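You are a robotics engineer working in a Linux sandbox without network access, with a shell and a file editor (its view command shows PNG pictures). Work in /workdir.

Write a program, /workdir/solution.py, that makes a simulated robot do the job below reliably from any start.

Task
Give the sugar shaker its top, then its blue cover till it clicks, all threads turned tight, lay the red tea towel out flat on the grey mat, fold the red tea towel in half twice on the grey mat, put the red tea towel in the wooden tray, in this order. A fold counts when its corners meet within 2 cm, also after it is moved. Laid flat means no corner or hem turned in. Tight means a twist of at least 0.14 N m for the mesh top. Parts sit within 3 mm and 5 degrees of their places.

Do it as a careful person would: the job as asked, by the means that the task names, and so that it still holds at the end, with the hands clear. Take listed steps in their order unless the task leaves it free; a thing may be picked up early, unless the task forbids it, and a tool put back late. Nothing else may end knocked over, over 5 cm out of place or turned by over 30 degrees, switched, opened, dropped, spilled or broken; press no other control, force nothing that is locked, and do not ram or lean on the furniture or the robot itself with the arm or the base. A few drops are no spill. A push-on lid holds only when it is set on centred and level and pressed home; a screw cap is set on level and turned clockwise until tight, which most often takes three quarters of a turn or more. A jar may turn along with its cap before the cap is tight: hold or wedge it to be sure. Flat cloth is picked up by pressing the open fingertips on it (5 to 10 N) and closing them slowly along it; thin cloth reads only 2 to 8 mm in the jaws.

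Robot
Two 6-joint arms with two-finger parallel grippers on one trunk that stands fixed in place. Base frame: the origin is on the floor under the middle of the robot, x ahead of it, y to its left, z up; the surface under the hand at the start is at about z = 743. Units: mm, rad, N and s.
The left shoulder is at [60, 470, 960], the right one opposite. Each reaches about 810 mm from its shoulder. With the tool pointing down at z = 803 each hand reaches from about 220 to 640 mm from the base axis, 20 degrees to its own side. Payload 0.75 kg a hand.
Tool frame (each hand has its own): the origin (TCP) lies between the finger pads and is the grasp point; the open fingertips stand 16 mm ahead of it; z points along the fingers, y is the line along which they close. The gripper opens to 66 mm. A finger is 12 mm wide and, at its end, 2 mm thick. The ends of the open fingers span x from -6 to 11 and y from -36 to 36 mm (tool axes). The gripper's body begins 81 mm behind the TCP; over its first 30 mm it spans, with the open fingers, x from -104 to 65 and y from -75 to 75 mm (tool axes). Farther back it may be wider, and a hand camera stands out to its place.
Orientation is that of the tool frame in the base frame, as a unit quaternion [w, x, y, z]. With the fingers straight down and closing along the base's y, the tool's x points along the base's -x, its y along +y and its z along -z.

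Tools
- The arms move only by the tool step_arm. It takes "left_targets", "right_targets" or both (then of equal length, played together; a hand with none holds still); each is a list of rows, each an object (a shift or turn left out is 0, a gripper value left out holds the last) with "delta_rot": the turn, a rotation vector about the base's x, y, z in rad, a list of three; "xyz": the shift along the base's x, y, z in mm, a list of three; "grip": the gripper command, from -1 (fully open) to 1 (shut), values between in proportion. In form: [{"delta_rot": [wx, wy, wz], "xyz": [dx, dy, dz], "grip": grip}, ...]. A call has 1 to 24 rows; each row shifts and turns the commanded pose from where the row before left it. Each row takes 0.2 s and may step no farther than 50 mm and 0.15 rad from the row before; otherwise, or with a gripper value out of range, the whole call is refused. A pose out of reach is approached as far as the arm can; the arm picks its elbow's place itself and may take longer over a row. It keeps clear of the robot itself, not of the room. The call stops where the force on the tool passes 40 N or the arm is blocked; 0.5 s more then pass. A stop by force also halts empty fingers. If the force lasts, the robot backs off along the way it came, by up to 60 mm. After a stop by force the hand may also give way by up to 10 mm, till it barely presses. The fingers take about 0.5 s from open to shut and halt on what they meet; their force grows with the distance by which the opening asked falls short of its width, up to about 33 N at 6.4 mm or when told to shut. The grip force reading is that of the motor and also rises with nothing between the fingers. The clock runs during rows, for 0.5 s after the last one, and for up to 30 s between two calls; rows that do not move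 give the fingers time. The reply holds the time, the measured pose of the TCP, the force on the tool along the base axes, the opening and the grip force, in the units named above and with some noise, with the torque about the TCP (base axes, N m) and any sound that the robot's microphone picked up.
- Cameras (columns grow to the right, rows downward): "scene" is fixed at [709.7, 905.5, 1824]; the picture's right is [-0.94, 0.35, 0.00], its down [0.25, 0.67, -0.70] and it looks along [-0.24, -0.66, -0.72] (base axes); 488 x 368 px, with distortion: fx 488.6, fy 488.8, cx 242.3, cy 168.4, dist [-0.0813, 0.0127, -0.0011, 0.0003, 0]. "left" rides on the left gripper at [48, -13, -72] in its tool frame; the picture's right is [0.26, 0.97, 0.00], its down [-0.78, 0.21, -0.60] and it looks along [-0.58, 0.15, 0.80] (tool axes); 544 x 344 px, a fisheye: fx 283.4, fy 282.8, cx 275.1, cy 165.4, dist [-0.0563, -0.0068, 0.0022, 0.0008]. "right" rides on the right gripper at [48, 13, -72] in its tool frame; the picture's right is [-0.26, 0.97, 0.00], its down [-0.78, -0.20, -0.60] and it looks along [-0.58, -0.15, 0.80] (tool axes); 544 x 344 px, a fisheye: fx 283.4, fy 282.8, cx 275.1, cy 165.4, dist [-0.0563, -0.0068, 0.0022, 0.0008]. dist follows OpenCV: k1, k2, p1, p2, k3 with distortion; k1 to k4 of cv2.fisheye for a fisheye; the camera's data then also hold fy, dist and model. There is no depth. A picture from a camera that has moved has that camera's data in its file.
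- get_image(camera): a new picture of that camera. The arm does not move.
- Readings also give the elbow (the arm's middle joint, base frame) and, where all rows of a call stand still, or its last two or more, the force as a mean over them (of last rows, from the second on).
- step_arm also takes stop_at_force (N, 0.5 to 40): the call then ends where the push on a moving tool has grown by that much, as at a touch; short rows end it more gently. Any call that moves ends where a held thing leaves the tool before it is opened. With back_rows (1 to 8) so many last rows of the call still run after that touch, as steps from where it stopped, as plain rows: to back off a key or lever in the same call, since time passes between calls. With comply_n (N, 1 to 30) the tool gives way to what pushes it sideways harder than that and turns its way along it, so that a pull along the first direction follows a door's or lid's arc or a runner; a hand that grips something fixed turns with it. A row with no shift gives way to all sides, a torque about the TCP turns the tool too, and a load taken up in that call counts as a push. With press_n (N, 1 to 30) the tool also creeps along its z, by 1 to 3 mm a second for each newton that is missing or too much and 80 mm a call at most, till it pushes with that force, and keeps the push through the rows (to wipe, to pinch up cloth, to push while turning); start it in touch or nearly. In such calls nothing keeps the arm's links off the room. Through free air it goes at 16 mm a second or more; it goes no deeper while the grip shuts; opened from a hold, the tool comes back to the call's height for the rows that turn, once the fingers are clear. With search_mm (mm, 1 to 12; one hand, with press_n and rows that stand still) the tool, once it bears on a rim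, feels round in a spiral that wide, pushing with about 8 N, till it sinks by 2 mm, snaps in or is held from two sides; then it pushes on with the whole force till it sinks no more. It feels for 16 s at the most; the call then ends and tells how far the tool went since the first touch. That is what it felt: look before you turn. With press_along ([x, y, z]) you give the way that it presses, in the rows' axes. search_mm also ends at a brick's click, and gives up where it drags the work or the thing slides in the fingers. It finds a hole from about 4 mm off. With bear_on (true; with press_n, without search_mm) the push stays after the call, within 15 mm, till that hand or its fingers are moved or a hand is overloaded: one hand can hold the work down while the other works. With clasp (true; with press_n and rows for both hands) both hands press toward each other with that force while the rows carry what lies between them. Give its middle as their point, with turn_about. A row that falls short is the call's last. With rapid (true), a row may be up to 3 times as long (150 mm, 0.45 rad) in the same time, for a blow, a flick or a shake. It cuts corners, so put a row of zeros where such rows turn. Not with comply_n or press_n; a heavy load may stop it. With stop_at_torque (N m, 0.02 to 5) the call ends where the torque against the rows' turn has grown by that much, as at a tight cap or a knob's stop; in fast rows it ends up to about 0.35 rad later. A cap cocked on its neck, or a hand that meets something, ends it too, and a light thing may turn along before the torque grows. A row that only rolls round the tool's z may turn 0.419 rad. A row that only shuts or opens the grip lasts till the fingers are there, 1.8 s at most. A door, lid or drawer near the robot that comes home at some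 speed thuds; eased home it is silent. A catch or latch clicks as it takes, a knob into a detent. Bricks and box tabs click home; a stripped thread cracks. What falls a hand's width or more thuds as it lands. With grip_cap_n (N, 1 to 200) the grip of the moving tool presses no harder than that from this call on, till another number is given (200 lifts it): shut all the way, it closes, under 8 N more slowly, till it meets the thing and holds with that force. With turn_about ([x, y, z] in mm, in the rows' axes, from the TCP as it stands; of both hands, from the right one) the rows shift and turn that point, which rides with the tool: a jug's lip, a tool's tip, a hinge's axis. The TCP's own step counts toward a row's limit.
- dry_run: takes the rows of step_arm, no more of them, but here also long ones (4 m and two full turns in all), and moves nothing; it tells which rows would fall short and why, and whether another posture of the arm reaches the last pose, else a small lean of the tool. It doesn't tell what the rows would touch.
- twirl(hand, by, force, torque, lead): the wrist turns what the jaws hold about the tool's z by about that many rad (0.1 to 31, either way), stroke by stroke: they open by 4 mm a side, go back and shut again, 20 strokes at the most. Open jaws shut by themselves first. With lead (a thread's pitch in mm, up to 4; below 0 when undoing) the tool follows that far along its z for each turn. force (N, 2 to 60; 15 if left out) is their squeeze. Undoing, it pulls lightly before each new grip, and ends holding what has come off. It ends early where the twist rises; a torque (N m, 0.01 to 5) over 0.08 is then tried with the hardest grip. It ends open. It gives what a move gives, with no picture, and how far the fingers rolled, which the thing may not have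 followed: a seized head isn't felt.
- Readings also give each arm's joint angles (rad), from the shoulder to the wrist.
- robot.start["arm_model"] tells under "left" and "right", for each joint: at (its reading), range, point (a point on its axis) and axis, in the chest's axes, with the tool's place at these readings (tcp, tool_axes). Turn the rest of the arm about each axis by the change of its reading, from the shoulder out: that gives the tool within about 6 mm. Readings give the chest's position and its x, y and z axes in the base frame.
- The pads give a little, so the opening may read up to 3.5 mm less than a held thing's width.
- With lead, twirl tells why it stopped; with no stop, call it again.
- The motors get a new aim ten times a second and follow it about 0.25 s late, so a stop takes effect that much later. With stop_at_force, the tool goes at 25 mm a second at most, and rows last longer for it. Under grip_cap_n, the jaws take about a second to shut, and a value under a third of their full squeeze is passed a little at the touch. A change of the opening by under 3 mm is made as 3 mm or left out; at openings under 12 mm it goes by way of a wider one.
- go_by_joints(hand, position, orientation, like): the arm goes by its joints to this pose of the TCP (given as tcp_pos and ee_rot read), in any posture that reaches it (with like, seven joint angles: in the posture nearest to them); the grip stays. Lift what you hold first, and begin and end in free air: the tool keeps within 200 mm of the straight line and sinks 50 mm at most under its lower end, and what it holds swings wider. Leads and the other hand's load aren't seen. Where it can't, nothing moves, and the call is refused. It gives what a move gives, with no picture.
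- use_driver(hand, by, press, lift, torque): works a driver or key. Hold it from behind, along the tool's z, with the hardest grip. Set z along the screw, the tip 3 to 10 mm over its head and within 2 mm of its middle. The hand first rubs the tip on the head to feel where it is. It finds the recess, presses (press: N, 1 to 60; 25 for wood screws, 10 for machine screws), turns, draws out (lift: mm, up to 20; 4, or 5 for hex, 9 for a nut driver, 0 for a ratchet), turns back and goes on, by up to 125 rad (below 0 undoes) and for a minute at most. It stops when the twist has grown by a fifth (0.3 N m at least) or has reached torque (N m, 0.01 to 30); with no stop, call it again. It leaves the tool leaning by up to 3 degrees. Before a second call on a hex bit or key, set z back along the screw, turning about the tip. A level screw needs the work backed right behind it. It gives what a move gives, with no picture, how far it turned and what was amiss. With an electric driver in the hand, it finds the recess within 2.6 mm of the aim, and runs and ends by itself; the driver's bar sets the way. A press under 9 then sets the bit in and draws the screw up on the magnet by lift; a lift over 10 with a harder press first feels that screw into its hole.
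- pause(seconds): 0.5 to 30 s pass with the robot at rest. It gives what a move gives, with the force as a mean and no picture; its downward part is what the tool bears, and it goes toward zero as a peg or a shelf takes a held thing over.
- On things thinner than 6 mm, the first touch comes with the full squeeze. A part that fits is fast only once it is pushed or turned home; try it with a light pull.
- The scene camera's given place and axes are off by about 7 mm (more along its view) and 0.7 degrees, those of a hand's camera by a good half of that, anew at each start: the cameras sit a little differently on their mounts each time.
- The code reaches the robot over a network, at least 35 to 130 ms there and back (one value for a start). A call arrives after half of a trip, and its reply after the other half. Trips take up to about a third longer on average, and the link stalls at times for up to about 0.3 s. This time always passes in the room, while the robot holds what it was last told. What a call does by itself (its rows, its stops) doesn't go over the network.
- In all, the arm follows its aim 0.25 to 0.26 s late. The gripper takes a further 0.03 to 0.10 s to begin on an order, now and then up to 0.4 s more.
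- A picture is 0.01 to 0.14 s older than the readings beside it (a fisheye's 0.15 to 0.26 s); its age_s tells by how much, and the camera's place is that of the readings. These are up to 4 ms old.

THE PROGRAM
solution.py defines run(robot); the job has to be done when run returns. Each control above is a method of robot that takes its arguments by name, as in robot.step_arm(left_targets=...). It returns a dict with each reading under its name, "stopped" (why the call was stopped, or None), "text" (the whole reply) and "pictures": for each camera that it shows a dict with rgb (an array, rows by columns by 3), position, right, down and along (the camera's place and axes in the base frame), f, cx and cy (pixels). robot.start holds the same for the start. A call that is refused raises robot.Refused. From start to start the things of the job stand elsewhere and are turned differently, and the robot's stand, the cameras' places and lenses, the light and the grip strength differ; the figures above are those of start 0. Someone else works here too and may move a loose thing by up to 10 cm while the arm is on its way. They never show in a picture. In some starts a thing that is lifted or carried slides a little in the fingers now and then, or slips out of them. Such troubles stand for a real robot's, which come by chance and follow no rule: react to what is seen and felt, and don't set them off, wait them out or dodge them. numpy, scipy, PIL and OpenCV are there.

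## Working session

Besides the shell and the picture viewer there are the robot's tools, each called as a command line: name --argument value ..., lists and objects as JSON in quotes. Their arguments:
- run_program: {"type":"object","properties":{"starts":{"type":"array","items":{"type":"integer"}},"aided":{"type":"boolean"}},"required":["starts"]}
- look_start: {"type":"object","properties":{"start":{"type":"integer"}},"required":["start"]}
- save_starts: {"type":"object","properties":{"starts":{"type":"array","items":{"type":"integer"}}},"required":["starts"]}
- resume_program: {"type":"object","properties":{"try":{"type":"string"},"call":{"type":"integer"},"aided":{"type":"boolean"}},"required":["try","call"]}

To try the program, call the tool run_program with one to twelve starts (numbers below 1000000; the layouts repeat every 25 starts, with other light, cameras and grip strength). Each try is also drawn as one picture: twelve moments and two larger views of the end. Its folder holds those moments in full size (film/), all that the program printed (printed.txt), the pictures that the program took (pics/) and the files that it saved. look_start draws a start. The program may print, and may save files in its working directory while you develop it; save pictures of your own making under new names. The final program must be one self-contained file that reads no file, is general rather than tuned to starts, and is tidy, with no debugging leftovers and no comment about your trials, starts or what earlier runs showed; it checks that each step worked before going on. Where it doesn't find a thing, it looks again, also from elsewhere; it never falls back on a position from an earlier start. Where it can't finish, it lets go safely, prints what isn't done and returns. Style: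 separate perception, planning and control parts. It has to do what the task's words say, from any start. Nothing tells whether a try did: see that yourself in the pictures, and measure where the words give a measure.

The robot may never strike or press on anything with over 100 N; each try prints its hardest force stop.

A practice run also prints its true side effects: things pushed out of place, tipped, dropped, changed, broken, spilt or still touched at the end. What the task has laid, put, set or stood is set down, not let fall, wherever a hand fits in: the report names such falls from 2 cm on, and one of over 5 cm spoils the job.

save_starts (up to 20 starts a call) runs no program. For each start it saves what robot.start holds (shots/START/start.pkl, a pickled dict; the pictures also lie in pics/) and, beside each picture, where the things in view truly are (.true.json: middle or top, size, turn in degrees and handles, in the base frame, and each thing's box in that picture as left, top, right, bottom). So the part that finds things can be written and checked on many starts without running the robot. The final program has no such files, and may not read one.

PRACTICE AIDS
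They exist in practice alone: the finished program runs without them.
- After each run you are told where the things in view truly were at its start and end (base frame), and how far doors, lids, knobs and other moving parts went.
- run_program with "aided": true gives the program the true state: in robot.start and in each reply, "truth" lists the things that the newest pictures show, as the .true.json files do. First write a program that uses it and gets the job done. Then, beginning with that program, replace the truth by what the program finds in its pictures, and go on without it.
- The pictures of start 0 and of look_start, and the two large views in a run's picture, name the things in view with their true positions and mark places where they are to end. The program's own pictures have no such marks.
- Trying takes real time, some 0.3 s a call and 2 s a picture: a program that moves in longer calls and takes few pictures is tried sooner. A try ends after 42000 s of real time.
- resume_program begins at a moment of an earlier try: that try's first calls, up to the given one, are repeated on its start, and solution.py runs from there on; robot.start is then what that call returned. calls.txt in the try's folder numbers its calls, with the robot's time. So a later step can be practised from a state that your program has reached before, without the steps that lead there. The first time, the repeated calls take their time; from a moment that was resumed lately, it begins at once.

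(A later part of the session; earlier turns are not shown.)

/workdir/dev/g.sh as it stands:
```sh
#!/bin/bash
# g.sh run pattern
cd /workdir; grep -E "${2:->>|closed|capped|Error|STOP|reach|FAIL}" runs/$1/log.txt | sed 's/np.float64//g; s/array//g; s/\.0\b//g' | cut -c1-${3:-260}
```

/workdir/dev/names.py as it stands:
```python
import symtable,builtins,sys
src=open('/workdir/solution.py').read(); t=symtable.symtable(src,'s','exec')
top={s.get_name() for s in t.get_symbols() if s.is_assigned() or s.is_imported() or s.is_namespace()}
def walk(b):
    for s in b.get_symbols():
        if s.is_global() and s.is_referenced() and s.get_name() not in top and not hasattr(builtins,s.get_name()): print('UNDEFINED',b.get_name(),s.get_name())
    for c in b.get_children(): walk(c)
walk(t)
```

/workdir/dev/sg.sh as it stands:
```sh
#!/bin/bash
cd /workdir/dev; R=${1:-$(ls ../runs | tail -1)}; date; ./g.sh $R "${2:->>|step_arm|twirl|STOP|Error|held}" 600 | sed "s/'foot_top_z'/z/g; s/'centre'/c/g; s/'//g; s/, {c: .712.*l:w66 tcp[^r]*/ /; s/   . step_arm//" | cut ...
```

```bash
cd /workdir/dev; ./g.sh 033_start0 '>>|STOP|Error|click|sound|heard' 330 | sed 's/   . step_arm//'; echo; ./g.sh 033_start13 '>>|STOP|Error|click|sound' 200 | grep -v "find_part"
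```

```text
[31 39s] >> fit find_part shaker can 0.85 err [-0.4 -1.4 -3.1] moved [ 2.8  0.5 -3.1] tilt [0. 0.]
[31 39s] >> fit find_part shaker can 0.57 err [ 46.1 -48.4  -1.3] moved [ 1.3 -1.5 -1.3] tilt [0. 0.]
[31 39s] >> fit find_part shaker can 0.40 err [-98.2 -77.4  -0.5] moved [ 4.  -0.5 -0.5] tilt [0. 0.]
[34 44s] >> fit measure_part shaker can 0.70 err [-0.4  0.1 -1.7] moved [ 0.   1.5 -1.7] tilt [0. 0.]
[38 48s] >> fit measure_part shaker can 0.62 err [-3.9 -2.9 -0.5] moved [-3.5 -3.  -0.5] tilt [0. 0.]
[45 60s] >> fit measure_part shaker can 0.80 err [-1.9 -1.4  1.7] moved [ 0.6 -0.1 -0.2] tilt [-1.4 -1.4]
[45 60s] >> fit seat_in_hand shaker can 0.74 err [-4.5 -3.4  1.9] moved [-2.6 -2.   0.2] tilt [0. 0.]
[50 66s] >> can r can [329, 6, 784] y-88 t0 z743; h top [704, -457, 750] y-82 t0 z740; cover [725, 241, 746] y-55 t0 z740; r:w65.9 [293.1  -7.7 858.7]
[58 79s] >> fit find_part mesh top 0.33 err [-351.3  514.5    2.4] moved [-1.9 -2.2 -0.6] tilt [0. 0.]
[58 79s] >> fit find_part mesh top 0.35 err [-500.4  350.4    0.1] moved [-1.  -1.3  0.1] tilt [0. 0.]
[62 86s] >> fit find_part mesh top 0.62 err [-0.9 -0.3 -1.7] moved [ 0.5 -1.  -1.7] tilt [0. 0.]
[65 91s] >> fit measure_part mesh top 0.65 err [-1.6 -0.6 -1.6] moved [-0.7 -0.3 -1.6] tilt [0. 0.]
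[69 96s] >> fit measure_part mesh top 0.67 err [-1.7 -0.4 -0.9] moved [-0.1  0.2 -0.9] tilt [0. 0.]
[74 104s] >> fit measure_part mesh top 0.64 err [ 0.2 -0.  -0.1] moved [ 0.3  0.  -1. ] tilt [ 0.3 -0.5]
[74 104s] >> fit seat_in_hand mesh top 0.64 err [ 0.2 -0.4  0.1] moved [ 0.  -0.4  0.2] tilt [0. 0.]
[79 110s] >> top r can [329, 6, 784] y-88 t0 z743; h top [372, -149, 753] y-37 t0 z743; cover [725, 241, 746] y-55 t0 z740; r:w65.9 [ 362.3 -157.8  798.1]
[83 116s] >> fit measure_part mesh top 0.67 err [ 0.4  0.7 -0.3] moved [-0.3  1.8 -0.3] tilt [0. 0.]
[86 118s] >> fit measure_part mesh top 0.63 err [0.6 0.4 0.4] moved [ 0.2 -0.3  0.4] tilt [0. 0.]
[93 126s] >> fit measure_part shaker can 0.82 err [ 1.2  1.1 -0.3] moved [ 7.   7.  -0.3] tilt [0. 0.]
[95 128s] >> fit measure_part mesh top 0.84 err [-0.  -0.1 -0.1] moved [-1.  -0.3 -0.8] tilt [1.7 0.5]
[95 128s] >> fit seat_in_hand mesh top 0.82 err [1.  0.4 1.2] moved [1.  0.5 1.3] tilt [0. 0.]
[100 134s] >> seated [-0.4  2.  77.3]
[101 140s] >> turned [-1.3  2.  74.4]
[103 141s] >> turned r can [329, 8, 784] y-96 t0 z743; h top [329, 8, 827] y8 t0 z817; cover [725, 241, 746] y-55 t0 z740; r:w54.6 [328.8   8.5 834.4]
[117 169s]  {'stop_at_torque': 0.26} [13] 6.0s r p[327, 6.2, 874.6] F[-2.1, -2.4, -2.5] M[-0.01, -0.12, -0.27] w54.6 g31.7 stopped in row 6 (right hand): the torque grew by the amount asked; the commanded pose is now the measured one STOP:stopped in row 6 (right hand): the torque grew by the amount asked; the comman
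[122 174s] >> tight r can [327, 4, 825] y-96 t3 z782; h top [326, 6, 866] y137 t3 z854; cover [725, 241, 746] y-55 t0 z740; l:w65.5 [329.4 154.6 949.5] r:w54.6 [326.8   6.8 873.7]
[122 174s] >> tight True
[123 174s] >> fit measure_part mesh top 0.68 err [ 0.9 -0.3  1.8] moved [ 1.  -0.2 -0.7] tilt [-2.6  2.9]
[123 174s] >> fit seat_in_hand mesh top 0.60 err [-0.6  1.1  3.5] moved [-1.5  1.4  1.7] tilt [0. 0.]
[128 180s] >> fit measure_part mesh top 0.65 err [-0.3 -0.3 -0.2] moved [ 1.5 -3.3 -0.7] tilt [-0.5  0.5]
[128 180s] >> top at [ 1.5 -3.3 71.8] [-0.5  0.5]
[136 192s] >> fit find_part blue cover 0.78 err [ 1.4 -2.8  0. ] moved [ 0.3 -1.5  0. ] tilt [0. 0.]
[139 196s] >> fit measure_part blue cover 0.79 err [ 1.5 -3.1  1.4] moved [ 0.1 -0.3  1.4] tilt [0. 0.]
[142 199s] >> fit measure_part blue cover 0.72 err [ 1.5 -3.   1.3] moved [0.  0.1 1.3] tilt [0. 0.]
[146 206s] >> fit measure_part blue cover 0.79 err [ 2.9 -0.8 -0. ] moved [2.9 0.3 0.5] tilt [-2.7  0.3]
[146 206s] >> fit seat_in_hand blue cover 0.66 err [-0.8 -0.8  2. ] moved [-3.7  0.   2. ] tilt [0. 0.]
[151 212s] >> cover r can [332, 4, 784] y-95 t0 z743; h top [332, 4, 825] y137 t0 z815; cover [375, 133, 749] y-43 t0 z743; l:w65.5 [348.6 137.6 783.4]
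[154 216s] >> fit measure_part blue cover 0.87 err [-0.6 -0.3  1.8] moved [ 0.7 -2.5  1.8] tilt [0. 0.]
[157 219s] >> fit measure_part blue cover 0.87 err [-0.8 -0.3  1.7] moved [-0.2  0.   1.7] tilt [0. 0.]
[164 227s] >> fit measure_part mesh top 0.57 err [-1.8 -1.3 -0.5] moved [-1.5 -1.  -0.3] tilt [0. 0.]
[166 229s] >> fit measure_part blue cover 0.86 err [-0.2 -0.3  0.2] moved [ 1.5 -1.5 -0.3] tilt [-2.6  4.3]
[169 233s] >> seated [ 1.3 -0.5 13.7]
[171 234s] >> seated r can [331, 4, 784] y-95 t0 z743; h top [331, 4, 825] y137 t0 z815; cover [332, 3, 835] y-41 t1 z828; l:w54.2 [330.5   3.  846.7]
[175 238s] look 39 left click_on_cover can [331, 4, 784] y-95 t0 | top [331, 4, 825] y137 t0 | cover [331, 4, 836] y-41 t0 | towel own [[390, 315, 742], [424, 227, 741], [496, 242, 770], [512, 443, 741]] top 804 open 0.26
[175 238s] >> fit measure_part blue cover 0.91 err [-0.8 -1.   0.1] moved [0.  0.3 1.1] tilt [-2.6  2.1]
[175 238s] >> cover at [ 0.   0.3 86.1] [-2.6  2.1]
[181 245s] >> press r can [332, 4, 784] y-95 t0 z743; h top [332, 4, 825] y137 t0 z815; cover [332, 3, 835] y-41 t0 z829; l:w30 [331.5  -0.1 858.3]
[182 247s]  {'press_n': 18} [6] 4.1s l p[333.1, 0.8, 856] F[1.7, -1.7, 17.8] M[0.38, 0.23, 0.02] w30 g0.1 heard: snap 
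[184 248s] >> press r can [332, 3, 784] y-95 t1 z743; h top [332, 3, 826] y138 t1 z815; cover [332, 2, 835] y-41 t1 z828; l:w30 [332.1  -0.7 857.7]
[187 251s] >> press r can [335, 1, 784] y-95 t1 z743; h top [335, 0, 826] y138 t1 z815; cover [335, 0, 835] y-41 t1 z828; l:w30 [335.   -2.7 857.9]
[190 254s] >> press r can [335, 0, 785] y-95 t2 z743; h top [336, -2, 826] y138 t2 z814; cover [336, -2, 835] y-41 t2 z827; l:w30 [336.2  -4.8 858.6]
[195 258s] look 44 left click_on_cover can [335, 1, 784] y-95 t0 | top [335, 1, 825] y138 t0 | cover [335, 1, 835] y-41 t0 | towel own [[390, 315, 742], [424, 227, 741], [496, 242, 770], [512, 443, 741]] top 804 open 0.26
[195 258s] >> fit measure_part blue cover 0.88 err [-1.5  0.2  0.5] moved [ 3.3 -1.5  0.5] tilt [-0.5  1.7]
[195 258s] >> cover at [ 3.3 -1.5 85.5] [-0.5  1.7]
[200 263s] >> fit find_part blue cover 0.71 err [-0.5 -0.6  0.7] moved [-1.   1.2  0.7] tilt [0. 0.]
[204 272s] >> fit measure_part blue cover 0.75 err [-0.5 -0.6 -0.5] moved [ 0.  -0.  -0.5] tilt [0. 0.]
[207 275s] >> fit measure_part blue cover 0.73 err [-0.5 -0.6 -0.5] moved [ 0.   0.  -0.5] tilt [0. 0.]
[211 283s] >> fit measure_part blue cover 0.76 err [-0.7 -0.5 -2.3] moved [ 1.4  0.2 -1.2] tilt [-2.1 -0.5]
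[211 283s] >> fit seat_in_hand blue cover 0.67 err [-1.9 -1.  -1.8] moved [-1.2 -0.5  0.5] tilt [0. 0.]
[216 289s] >> home r can [609, -383, 781] y-146 t0 z740; h top [609, -383, 822] y87 t0 z812; cover [609, -383, 832] y-92 t0 z825; r:w65.9 [ 588.6 -385.   867.2]

[34 42s] >> fit measure_part shaker can 0.72 err [ 2.6 -0.9 -1.5] moved [ 3.5  0.3 -1.5] tilt [0. 0.]
[37 46s] >> fit measure_part shaker can 0.59 err [ -3.4 -10.4   0. ] moved [-6.  -9.5  0. ] tilt [0. 0.]
[43 52s]    . step_arm  [24] 2.0s r p[646.8, -439.9, 843.2] F[2.1, 0.4, -0.7] M[0.03, 0.04, -0.03] w0 g21.5 stopped in row 1 (right hand): the held thing left the tool; the commanded pose is now the m
[43 52s] >> PRINT Setback: the shaker can is not in the fingers
[52 65s] >> fit measure_part shaker can 0.64 err [-0.7 -2.2 -0.4] moved [-0.2 -0.5 -0.4] tilt [0. 0.]
[55 68s] >> fit measure_part shaker can 0.56 err [ -6.5 -11.5   0. ] moved [-5.8 -9.3  0. ] tilt [0. 0.]
[62 80s] >> fit measure_part shaker can 0.14 err [-2.   2.9 14.2] moved [2.2 4.  0.2] tilt [4.3 1.7]
[62 80s] >> PRINT Setback: the shaker can is not where it was
[75 102s] >> fit measure_part shaker can 0.00 err [ 125.5 -607.5   -3.1] moved [ 5.2 12.7 -0.1] tilt [0. 0.]
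[75 102s] >> PRINT Setback: the shaker can is not where it was
[83 112s] >> fit measure_part shaker can 0.16 err [ 285.5 -467.4   -4.7] moved [-2.3  9.  -1.7] tilt [0. 0.]
[83 112s] >> PRINT Setback: the shaker can is not where it was
```

```bash
cd /workdir; ls; wc -l src/*.py dev/*.py; cat dev/build.sh; cat src/00_head.py
```

```text
dev
pics
runs
shots
solution.py
src
start0
view
   156 src/00_head.py
   298 src/10_camera.py
   119 src/20_cloth_vision.py
    94 src/30_part_vision.py
   232 src/50_control.py
    97 src/60_setup.py
   303 src/65_shaker.py
   229 src/70_spread.py
    15 dev/a1.py
    24 dev/a2.py
    35 dev/a3.py
    20 dev/a4.py
    20 dev/a5.py
    23 dev/a6.py
    17 dev/a7.py
    18 dev/a8.py
    73 dev/base.py
    22 dev/c1.py
    18 dev/c2.py
    71 dev/cam.py
    99 dev/clothx.py
    27 dev/e1.py
    42 dev/e2.py
    46 dev/f1.py
    25 dev/f2.py
    19 dev/f3.py
    28 dev/f4.py
    21 dev/f5.py
    11 dev/fm.py
    25 dev/g1.py
    33 dev/g2.py
    18 dev/g3.py
    20 dev/g4.py
    35 dev/g5.py
    18 dev/g6.py
    79 dev/harness.py
    78 dev/hooks.py
    17 dev/k1.py
    12 dev/k2.py
    14 dev/layouts.py
    18 dev/lib.py
    25 dev/m1.py
    17 dev/m2.py
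    13 dev/mont.py
     8 dev/names.py
    38 dev/ov.py
    22 dev/p1.py
    13 dev/p2.py
    18 dev/p3.py
    11 dev/p4.py
    51 dev/s1.py
     7 dev/s2.py
    17 dev/s3.py
    16 dev/s4.py
    10 dev/s5.py
    10 dev/sh.py
    16 dev/sh2.py
    11 dev/show.py
    34 dev/t1.py
    18 dev/t2.py
    20 dev/t3.py
    14 dev/t4.py
    18 dev/tops.py
    34 dev/x1.py
    53 dev/x2.py
    48 dev/x3.py
     4 dev/x4.py
    12 dev/z.py
  3127 total
#!/bin/bash
cd /workdir
if [ -z "$1" ]; then cat src/*.py > solution.py; else cat src/[0-8]*.py dev/harness.py $(for n in "$@"; do echo dev/$n.py; done) > solution.py; fi
python3 dev/names.py && date
"""Assemble the sugar shaker, then spread, fold and put away the red tea towel."""
import collections
import copy
import itertools

import cv2
import numpy as np
from scipy.optimize import least_squares
from scipy.spatial.transform import Rotation

HANDS = ("left", "right")
SIDE = {"left": 1.0, "right": -1.0}
UP = np.array([0.0, 0.0, 1.0])

# Sizes of the things and heights of the surfaces, in mm.
TABLE_Z = 740.0
MAT_Z = 743.0
MAT_SIZE = np.array([350.0, 480.0])
TABLE_AREA = (240.0, 860.0, -720.0, 700.0)
TOWEL_SIZE = np.array([280.0, 410.0])

# The hand, in the tool's frame: the point between the fingertips, one finger from its inner face outward,
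# and balls (centre and radius) that enclose the whole.
TIP = np.array([3.0, 0.0, 15.0])
FINGER_HULL = np.array([[-3, -1, 15], [10, -1, 15], [10, 3, 15], [-3, 3, 15], [-10, -1, -60], [22, -1, -55],
                        [24, 14, -25], [28, 26, -45], [30, 29, -70], [-10, -1, -80]], float)
HAND_BALLS = np.array([[0, 25, -5, 28], [0, -25, -5, 28], [0, 35, -45, 38], [0, -35, -45, 38], [0, 45, -95, 48],
                       [0, -45, -95, 48], [-75, 0, -105, 52], [50, 0, -85, 42], [0, 0, -150, 60]], float)


class Failure(Exception):
    """A step could not be finished."""


# ======================================================================================
# Geometry
# ======================================================================================

def turn(vector):
    return cv2.Rodrigues(np.asarray(vector, float))[0]


def turn_vector(matrix):
    return Rotation.from_matrix(matrix).as_rotvec()


def unit(vector):
    vector = np.asarray(vector, float)
    return vector / np.maximum(np.linalg.norm(vector, axis=-1, keepdims=True), 1e-9)


def length(vector):
    return np.linalg.norm(vector, axis=-1)


def heading(vector):
    return float(np.arctan2(vector[1], vector[0]))


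def level_direction(angle):
    return np.array([np.cos(angle), np.sin(angle), 0.0])


def wrap(angle):
    return (angle + np.pi) % (2 * np.pi) - np.pi


def at_height(point, z):
    return np.array([point[0], point[1], z], float)


def frame(position, axes=np.eye(3)):
    pose = np.eye(4)
    pose[:3, :3] = axes
    pose[:3, 3] = position
    return pose


def inverse(pose):
    return frame(-pose[:3, :3].T @ pose[:3, 3], pose[:3, :3].T)


def carry(pose, points):
    return np.asarray(points, float) @ pose[:3, :3].T + pose[:3, 3]


def shifted(pose, shift):
    return frame(pose[:3, 3] + shift, pose[:3, :3])


def blend(start, end, share):
    axes = turn(share * turn_vector(end[:3, :3] @ start[:3, :3].T)) @ start[:3, :3]
    return frame(start[:3, 3] + share * (end[:3, 3] - start[:3, 3]), axes)


def pose_gap(start, end):
    """Distance and angle between two poses."""
    return length(end[:3, 3] - start[:3, 3]), length(turn_vector(end[:3, :3] @ start[:3, :3].T))


def tool_pose(position, azimuth, lean=0.0, roll=0.0):
    """The fingers point down, lean toward the azimuth and close across it."""
    axes = turn(azimuth * UP) @ turn([0, -lean, 0]) @ np.diag([-1.0, 1.0, -1.0]) @ turn(roll * UP)
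    return frame(position, axes)


def tip_pose(tip, axes):
    """The pose with these axes that puts the fingertips at a point."""
    return frame(np.asarray(tip, float) - axes[:3, :3] @ TIP, axes[:3, :3])


def other(hand):
    return HANDS[1 - HANDS.index(hand)]


class Chain:
    """Kinematics of one arm."""

    JOINTS = [0, 1, 3, 4, 5, 6]
    STRAIGHTEST_ELBOW = 0.45

    def __init__(self, model, chest):
        self.home = np.array(model["at"])[self.JOINTS]
        self.points = np.array(model["point"])[self.JOINTS] + chest
        self.axes = unit(np.array(model["axis"])[self.JOINTS])
        self.limits = np.array(model["range"])[self.JOINTS].T
        self.limits[0, 2] = self.STRAIGHTEST_ELBOW
        tool_axes = Rotation.from_matrix(np.array(model["tool_axes"]).T).as_matrix()
        self.tool = frame(np.array(model["tcp"]) + chest, tool_axes)
        self.shoulder = self.points[1]

    def links(self, joints):
        """The tool's pose and, for each joint, its axis and a point on it."""
        pose, axes, points = np.eye(4), [], []
        for axis, point, angle in zip(self.axes, self.points, joints - self.home):
            axes.append(pose[:3, :3] @ axis)
            points.append(carry(pose, point))
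            rotation = turn(axis * angle)
            pose = pose @ frame(point - rotation @ point, rotation)
        return pose @ self.tool, np.array(axes), np.array(points)

    def pose(self, joints):
        return self.links(joints)[0]

    def solve(self, goal, joints):
        """Joint angles near the given ones that reach the goal, and the miss in mm."""
        for _ in range(40):
            pose, axes, points = self.links(joints)
            error = np.r_[goal[:3, 3] - pose[:3, 3], 200 * turn_vector(goal[:3, :3] @ pose[:3, :3].T)]
            if length(error) < 0.05:
                break
            jacobian = np.hstack([np.cross(axes, pose[:3, 3] - points), 200 * axes])
            step = np.linalg.solve(jacobian @ jacobian.T + 25 * np.eye(6), jacobian @ error)
            joints = np.clip(joints + step * min(1.0, 0.4 / np.abs(step).max()), *self.limits)
        return joints, length(error)
```

```bash
cd /workdir; cat src/10_camera.py
```

```text
# ======================================================================================
# Perception: cameras and pictures
# ======================================================================================

class Camera:
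    """One picture together with the lens and the place it was taken from."""

    def __init__(self, picture):
        self.rgb = np.asarray(picture["rgb"], np.float32)
        axes = np.array([picture["right"], picture["down"], picture["along"]]).T
        self.pose = frame(picture["position"], Rotation.from_matrix(axes).as_matrix())
        self.focal = np.array([picture["f"], picture.get("fy", picture["f"])])
        self.centre = np.array([picture["cx"], picture["cy"]])
        self.dist = np.array(picture.get("dist", np.zeros(5)), float)
        self.fisheye = picture.get("model") == "fisheye"
        self.clear = np.ones(self.rgb.shape[:2], np.float32)

    @property
    def position(self):
        return self.pose[:3, 3]

    def placed(self, pose):
        camera = copy.copy(self)
        camera.pose = pose
        return camera

    def _fisheye_gain(self, angle):
        square, k = np.minimum(angle * angle, 2.6), self.dist
        return 1 + square * (k[0] + square * (k[1] + square * (k[2] + square * k[3])))

    def _radial_terms(self, xy):
        x, y, k = xy[..., 0], xy[..., 1], self.dist
        square = np.minimum(x * x + y * y, 2.0)
        gain = 1 + square * (k[0] + square * (k[1] + square * k[4]))
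        skew = np.stack([2 * k[2] * x * y + k[3] * (square + 2 * x * x),
                         k[2] * (square + 2 * y * y) + 2 * k[3] * x * y], -1)
        return gain[..., None], skew

    def project(self, points):
        local = (np.asarray(points, float) - self.position) @ self.pose[:3, :3]
        if self.fisheye:
            radius = np.hypot(local[..., 0], local[..., 1]) + 1e-9
            angle = np.arctan2(radius, local[..., 2])
            xy = local[..., :2] * (angle * self._fisheye_gain(angle) / radius)[..., None]
        else:
            xy = local[..., :2] / np.maximum(local[..., 2:], 1.0)
            gain, skew = self._radial_terms(xy)
            xy = xy * gain + skew
        return xy * self.focal + self.centre

    def rays(self, pixels):
        bent = (np.asarray(pixels, float) - self.centre) / self.focal
        if self.fisheye:
            radius = angle = length(bent) + 1e-9
            for _ in range(6):
                angle = radius / self._fisheye_gain(angle)
            local = np.concatenate([bent * (np.sin(angle) / radius)[..., None], np.cos(angle)[..., None]], -1)
        else:
            xy = bent
            for _ in range(6):
                gain, skew = self._radial_terms(xy)
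                xy = (bent - skew) / gain
            local = unit(np.concatenate([xy, np.ones_like(xy[..., :1])], -1))
        return local @ self.pose[:3, :3].T

    def on_plane(self, pixels, z):
        rays = self.rays(pixels)
        return self.position + rays * ((z - self.position[2]) / np.minimum(rays[..., 2], -1e-3))[..., None]

    def sees(self, pixels):
        """Whether these pixels lie in the picture and are not hidden by the robot."""
        return sample(self.clear, pixels) > 0.99

    def mask(self, points):
        """Marks what the hull of these points hides."""
        pixels = np.clip(self.project(points), -3000, 3000).astype(np.int32)
        self.clear = cv2.fillPoly(self.clear.copy(), [cv2.convexHull(pixels)], 0.0)

    def mask_fingers(self, tool, opening):
        """Marks the lens's dark rim and the fingers of the tool that carries this camera."""
        self.clear = cv2.circle(np.zeros_like(self.clear), tuple(self.centre.astype(int).tolist()),
                                int(0.95 * self.focal[0]), 1.0, -1)
        edges = np.vstack([np.linspace(a, b, 5) for a, b in itertools.combinations(FINGER_HULL, 2)])
        for side in (1, -1):
            self.mask(carry(tool, (edges + [0, opening / 2, 0]) * [1, side, 1]))

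    def mask_balls(self, centres, radii):
        for centre, radius in zip(centres, radii):
            sight = unit(centre - self.position)
            if sight @ self.pose[:3, 2] > 0.2:
                across = radius * unit(np.cross(sight, [0.01, 0.02, 1.0]))
                self.mask([centre + turn(sight * angle) @ across for angle in np.arange(0, 6.2, 0.52)])


def disc(radius):
    return cv2.getStructuringElement(cv2.MORPH_ELLIPSE, (2 * int(radius) + 1,) * 2)


def sample(image, pixels):
    """Interpolated values of an image at pixels of any array shape; 0 outside of it."""
    pixels = np.asarray(pixels, np.float32)
    flat = np.clip(pixels.reshape(-1, 2), -9, 9999)
    padded = np.vstack([flat, np.zeros((-len(flat) % 512 or (0 if len(flat) else 512), 2), np.float32)])
    values = cv2.remap(image, padded.reshape(-1, 512, 2), None, cv2.INTER_LINEAR)
    return values.reshape(len(padded), -1)[:len(flat)].reshape(pixels.shape[:-1] + image.shape[2:])


class Grid:
    """A level raster over the table: rows run along x, columns along y."""

    def __init__(self, area, step):
        self.origin, self.step = np.array([area[0], area[2]]), step
        self.xy = np.stack(np.meshgrid(np.arange(area[0], area[1], step), np.arange(area[2], area[3], step),
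                                       indexing="ij"), -1)

    def cell(self, points):
        """Column and row of points."""
        return ((np.asarray(points)[..., :2] - self.origin) / self.step)[..., ::-1]

    def place(self, cells):
        return np.asarray(cells, float)[..., ::-1] * self.step + self.origin

    def view(self, camera, z):
        """The picture as seen from above on the plane at height z, and where it is valid."""
        pixels = camera.project(np.dstack([self.xy, np.full(self.xy.shape[:2], z)]))
        return sample(camera.rgb, pixels), camera.sees(pixels)


def table_white(camera):
    """The colour in which this picture shows the bare table."""
    colours, valid = Grid(TABLE_AREA, 8.0).view(camera, TABLE_Z)
    colours = colours[valid]
    if len(colours) < 20:
        return np.full(3, 200.0)
    level = colours.min(1)
    return np.maximum(np.median(colours[level >= np.percentile(level, 80)], axis=0), 30.0)


def peak_offsets(scores):
    """For each row, the interpolated index of its highest score, and that score."""
    rows = np.arange(len(scores))
    best = np.clip(scores.argmax(1), 1, scores.shape[1] - 2)
    before, peak, after = scores[rows, best - 1], scores[rows, best], scores[rows, best + 1]
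    return best + np.clip(0.5 * (before - after) / np.minimum(before - 2 * peak + after, -1e-6), -0.5, 0.5), peak


def picture_normals(camera, points, tangents, outward):
    """Pixels of outline points and the outline's outward normals in the picture."""
    pixels = camera.project(points)
    along = camera.project(points + tangents) - pixels
    normals = unit(np.stack([-along[:, 1], along[:, 0]], 1))
    return pixels, normals * np.sign(np.sum((camera.project(points + outward) - pixels) * normals, 1))[:, None]


# ======================================================================================
# Perception: the mat, and calibration on its edges
# ======================================================================================

def best_rectangle(grid, inside, outside, size, rim, angles):
    """The rectangle that best covers one score map and is rimmed by another: x, y, angle, score."""
    reach = int((np.hypot(*size) / 2 + rim) / grid.step) + 1
    local = np.mgrid[-reach:reach + 1, -reach:reach + 1].transpose(1, 2, 0) * grid.step
    best = (0.0, 0.0, 0.0, -np.inf)
    for angle in angles:
        beyond = (np.abs(local @ turn(angle * UP)[:2, :2]) - size / 2).max(2)
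        score = 0.0
        for values, kernel in ((inside, beyond < 0), (outside, (beyond > 0) & (beyond < rim))):
            score = score + cv2.filter2D(values.astype(np.float32), -1, (kernel / kernel.sum()).astype(np.float32),
                                         borderType=cv2.BORDER_CONSTANT) / 2
        cell = np.unravel_index(score.argmax(), score.shape)
        if score[cell] > best[3]:
            best = (*grid.xy[cell], angle, score[cell])
    return best


def find_mat(cameras):
    """Rough x, y and angle of the mat, or None."""
    grid = Grid(TABLE_AREA, 5.0)
    grey_blue, bright = np.zeros((2,) + grid.xy.shape[:2])
    for camera in cameras:
        colours, valid = grid.view(camera, MAT_Z)
        colours = colours / table_white(camera)
        level = colours.mean(2)
        grey_blue += valid & (level > 0.22) & (level < 0.72) & (colours[..., 2] > 1.04 * colours[..., 0])
        bright += valid & (level > 0.72) & (colours[..., 2] > 0.85 * colours[..., 0])
    contrast = np.clip(grey_blue - bright, -1, 1)
    *mat, score = best_rectangle(grid, contrast, -contrast, MAT_SIZE, 20.0, np.radians(np.arange(-30, 31, 3)))
    return np.array(mat) if score > 0.4 else None


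def mat_frame(mat):
    return frame(at_height(mat, MAT_Z), turn(mat[2] * UP))


def mat_edges(camera, mat, reach):
    """Points on the mat's edge in its own frame, where the picture shows them, and the normals there."""
    points, outward = [], []
    for axis, sign in itertools.product((0, 1), (-1, 1)):
        for place in np.arange(8 - MAT_SIZE[1 - axis] / 2, MAT_SIZE[1 - axis] / 2 - 7, 12.0):
            outward.append(sign * np.eye(3)[axis])
            points.append(outward[-1] * MAT_SIZE[axis] / 2 + place * np.eye(3)[1 - axis])
    points, outward, pose = np.array(points), np.array(outward), mat_frame(mat)
    side_shows = np.sum((carry(inverse(pose), camera.position) - points) * outward, 1) > 0
    points[side_shows, 2] = TABLE_Z - MAT_Z
    outward = outward @ pose[:3, :3].T
    pixels, normals = picture_normals(camera, carry(pose, points), np.cross(outward, UP), outward)
    steps = np.arange(-reach - 4, reach + 4.1, 0.5)
    probes = pixels[:, None] + normals[:, None] * steps[:, None]
    colours = sample(cv2.GaussianBlur(camera.rgb, (0, 0), 0.7), probes) + 1.0
    grey, blueness, seen = colours.mean(2), colours[..., 2] / colours[..., 0], camera.sees(probes)
    inner, outer = np.s_[:, :-16], np.s_[:, 16:]
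    likely = (seen[inner] & seen[outer] & (grey[inner] > 0.25 * grey[outer]) & (grey[outer] > 1.25 * grey[inner])
              & (blueness[inner] > 1.04 * blueness[outer]) & (blueness[outer] > 0.7 * blueness[inner]))
    index, rise = peak_offsets(np.where(likely, grey[:, 9:-7] - grey[:, 7:-9], 0.0))
    found = rise > 6
    pixels = pixels + normals * (0.5 * index - reach)[:, None]
    return points[found], pixels[found], normals[found]


def finger_edges(camera, hand, reach):
    """The same for the outline of the open fingertips; the camera is placed in the tool's frame."""
    points, tangents, outward = [], [], []
    for side, near in ((SIDE[hand], 0.0), (-SIDE[hand], 0.8)):
        for end, along, out in (([-0.5, 32.5, 14], [3, 0, 0], [0, -1, 0]),
                                ([-2.4, 33 + near, 12], [-0.8, 0, -4], [0, -1, 0]),
                                ([9.5 + near, 33.5, 13], [0.65, 1.35, -3], [1, 0, 0])):
            for count in (0.7, 1.7, 2.7):
                points.append((np.array(end) + count * np.array(along)) * [1, side, 1])
                tangents.append(unit(along) * [1, side, 1])
                outward.append(np.array(out) * [1, side, 1])
    points = np.array(points)
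    pixels, normals = picture_normals(camera, points, np.array(tangents), np.array(outward))
    steps = np.arange(-reach - 1, reach + 1.1, 0.5)
    grey = sample(cv2.GaussianBlur(camera.rgb.mean(2), (0, 0), 0.7), pixels[:, None] + normals[:, None] * steps[:, None])
    index, rise = peak_offsets((grey[:, 4:] - grey[:, :-4]) * (grey[:, :-4] < 1.2 * grey.min() + 40))
    found = rise > 10
    return points[found], (pixels + normals * (0.5 * index - reach)[:, None])[found], normals[found]


class Calibration:
    """Offsets of the joint readings, errors of the camera mounts, and the place of the mat."""

    JOINT_SPREAD = np.array([0.02, 0.02, 0.02, 0.04, 0.03, 0.06])
    HAND_SPREAD = np.array([4.0, 4.0, 4.0, 0.006, 0.006, 0.006])
    SCENE_SPREAD = np.array([8.0, 8.0, 12.0, 0.012, 0.012, 0.012])
    MAT_SPREAD = np.array([30.0, 30.0, 0.1])

    def __init__(self, chains, seats):
        self.chains, self.seats = chains, seats
        self.offsets = {hand: np.zeros(6) for hand in HANDS}
        self.mounts = {name: np.zeros(6) for name in HANDS + ("scene",)}
        self.mat = None

    def correction(self, hand, joints):
        """Takes poses that the readings give at these joint angles to the true ones."""
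        chain = self.chains[hand]
        return chain.pose(joints + self.offsets[hand]) @ inverse(chain.pose(joints))

    def mount(self, name):
        return frame(self.mounts[name][:3], turn(self.mounts[name][3:]))

    def seat(self, hand):
        """The true pose of a hand's camera in its tool frame."""
        return self.seats[hand] @ self.mount(hand)

    def corrected(self, name, camera, joints):
        pose = camera.pose @ self.mount(name)
        return camera.placed(pose if name == "scene" else self.correction(name, joints) @ pose)

    def fit(self, shots):
        """Adjusts everything to (name, camera, joints) shots; gives each one's count of agreeing mat points."""
        blocks = [self.offsets[hand] for hand in HANDS] + list(self.mounts.values()) + [self.mat]
        spread = np.concatenate([self.JOINT_SPREAD] * 2 + [self.HAND_SPREAD] * 2 + [self.SCENE_SPREAD, self.MAT_SPREAD])
        expected = np.r_[np.zeros(30), self.mat]
        scaled = (np.concatenate(blocks) - expected) / spread
        by_hand = [(name, camera) for name, camera, _ in shots if name in HANDS]

        def misses(values):
            for block, part in zip(blocks, np.split(expected + values * spread, np.arange(6, 31, 6))):
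                block[:] = part
            to_mat = inverse(mat_frame(self.mat))
            cameras = [self.corrected(*shot) for shot in shots]
            cameras = [camera.placed(to_mat @ camera.pose) for camera in cameras]
            cameras += [camera.placed(self.seat(hand)) for hand, camera in by_hand]
            return [np.sum((camera.project(points) - pixels) * normals, 1)
                    for camera, (points, pixels, normals) in zip(cameras, edges)]

        for reach in (30, 14, 8, 4, 3):
            edges = [mat_edges(self.corrected(*shot), self.mat, reach) for shot in shots]
            if reach < 30:
                edges += [finger_edges(camera.placed(self.seat(hand)), hand, reach) for hand, camera in by_hand]
            scale = max(reach / 8, 0.4)
            scaled = least_squares(lambda values: np.r_[np.concatenate(misses(values)) / scale, values], scaled,
                                   loss="soft_l1" if reach > 5 else "cauchy", max_nfev=6).x
            agreeing = [int(np.sum(np.abs(miss) < 1.0)) for miss in misses(scaled)]
        return agreeing[:len(shots)]
```

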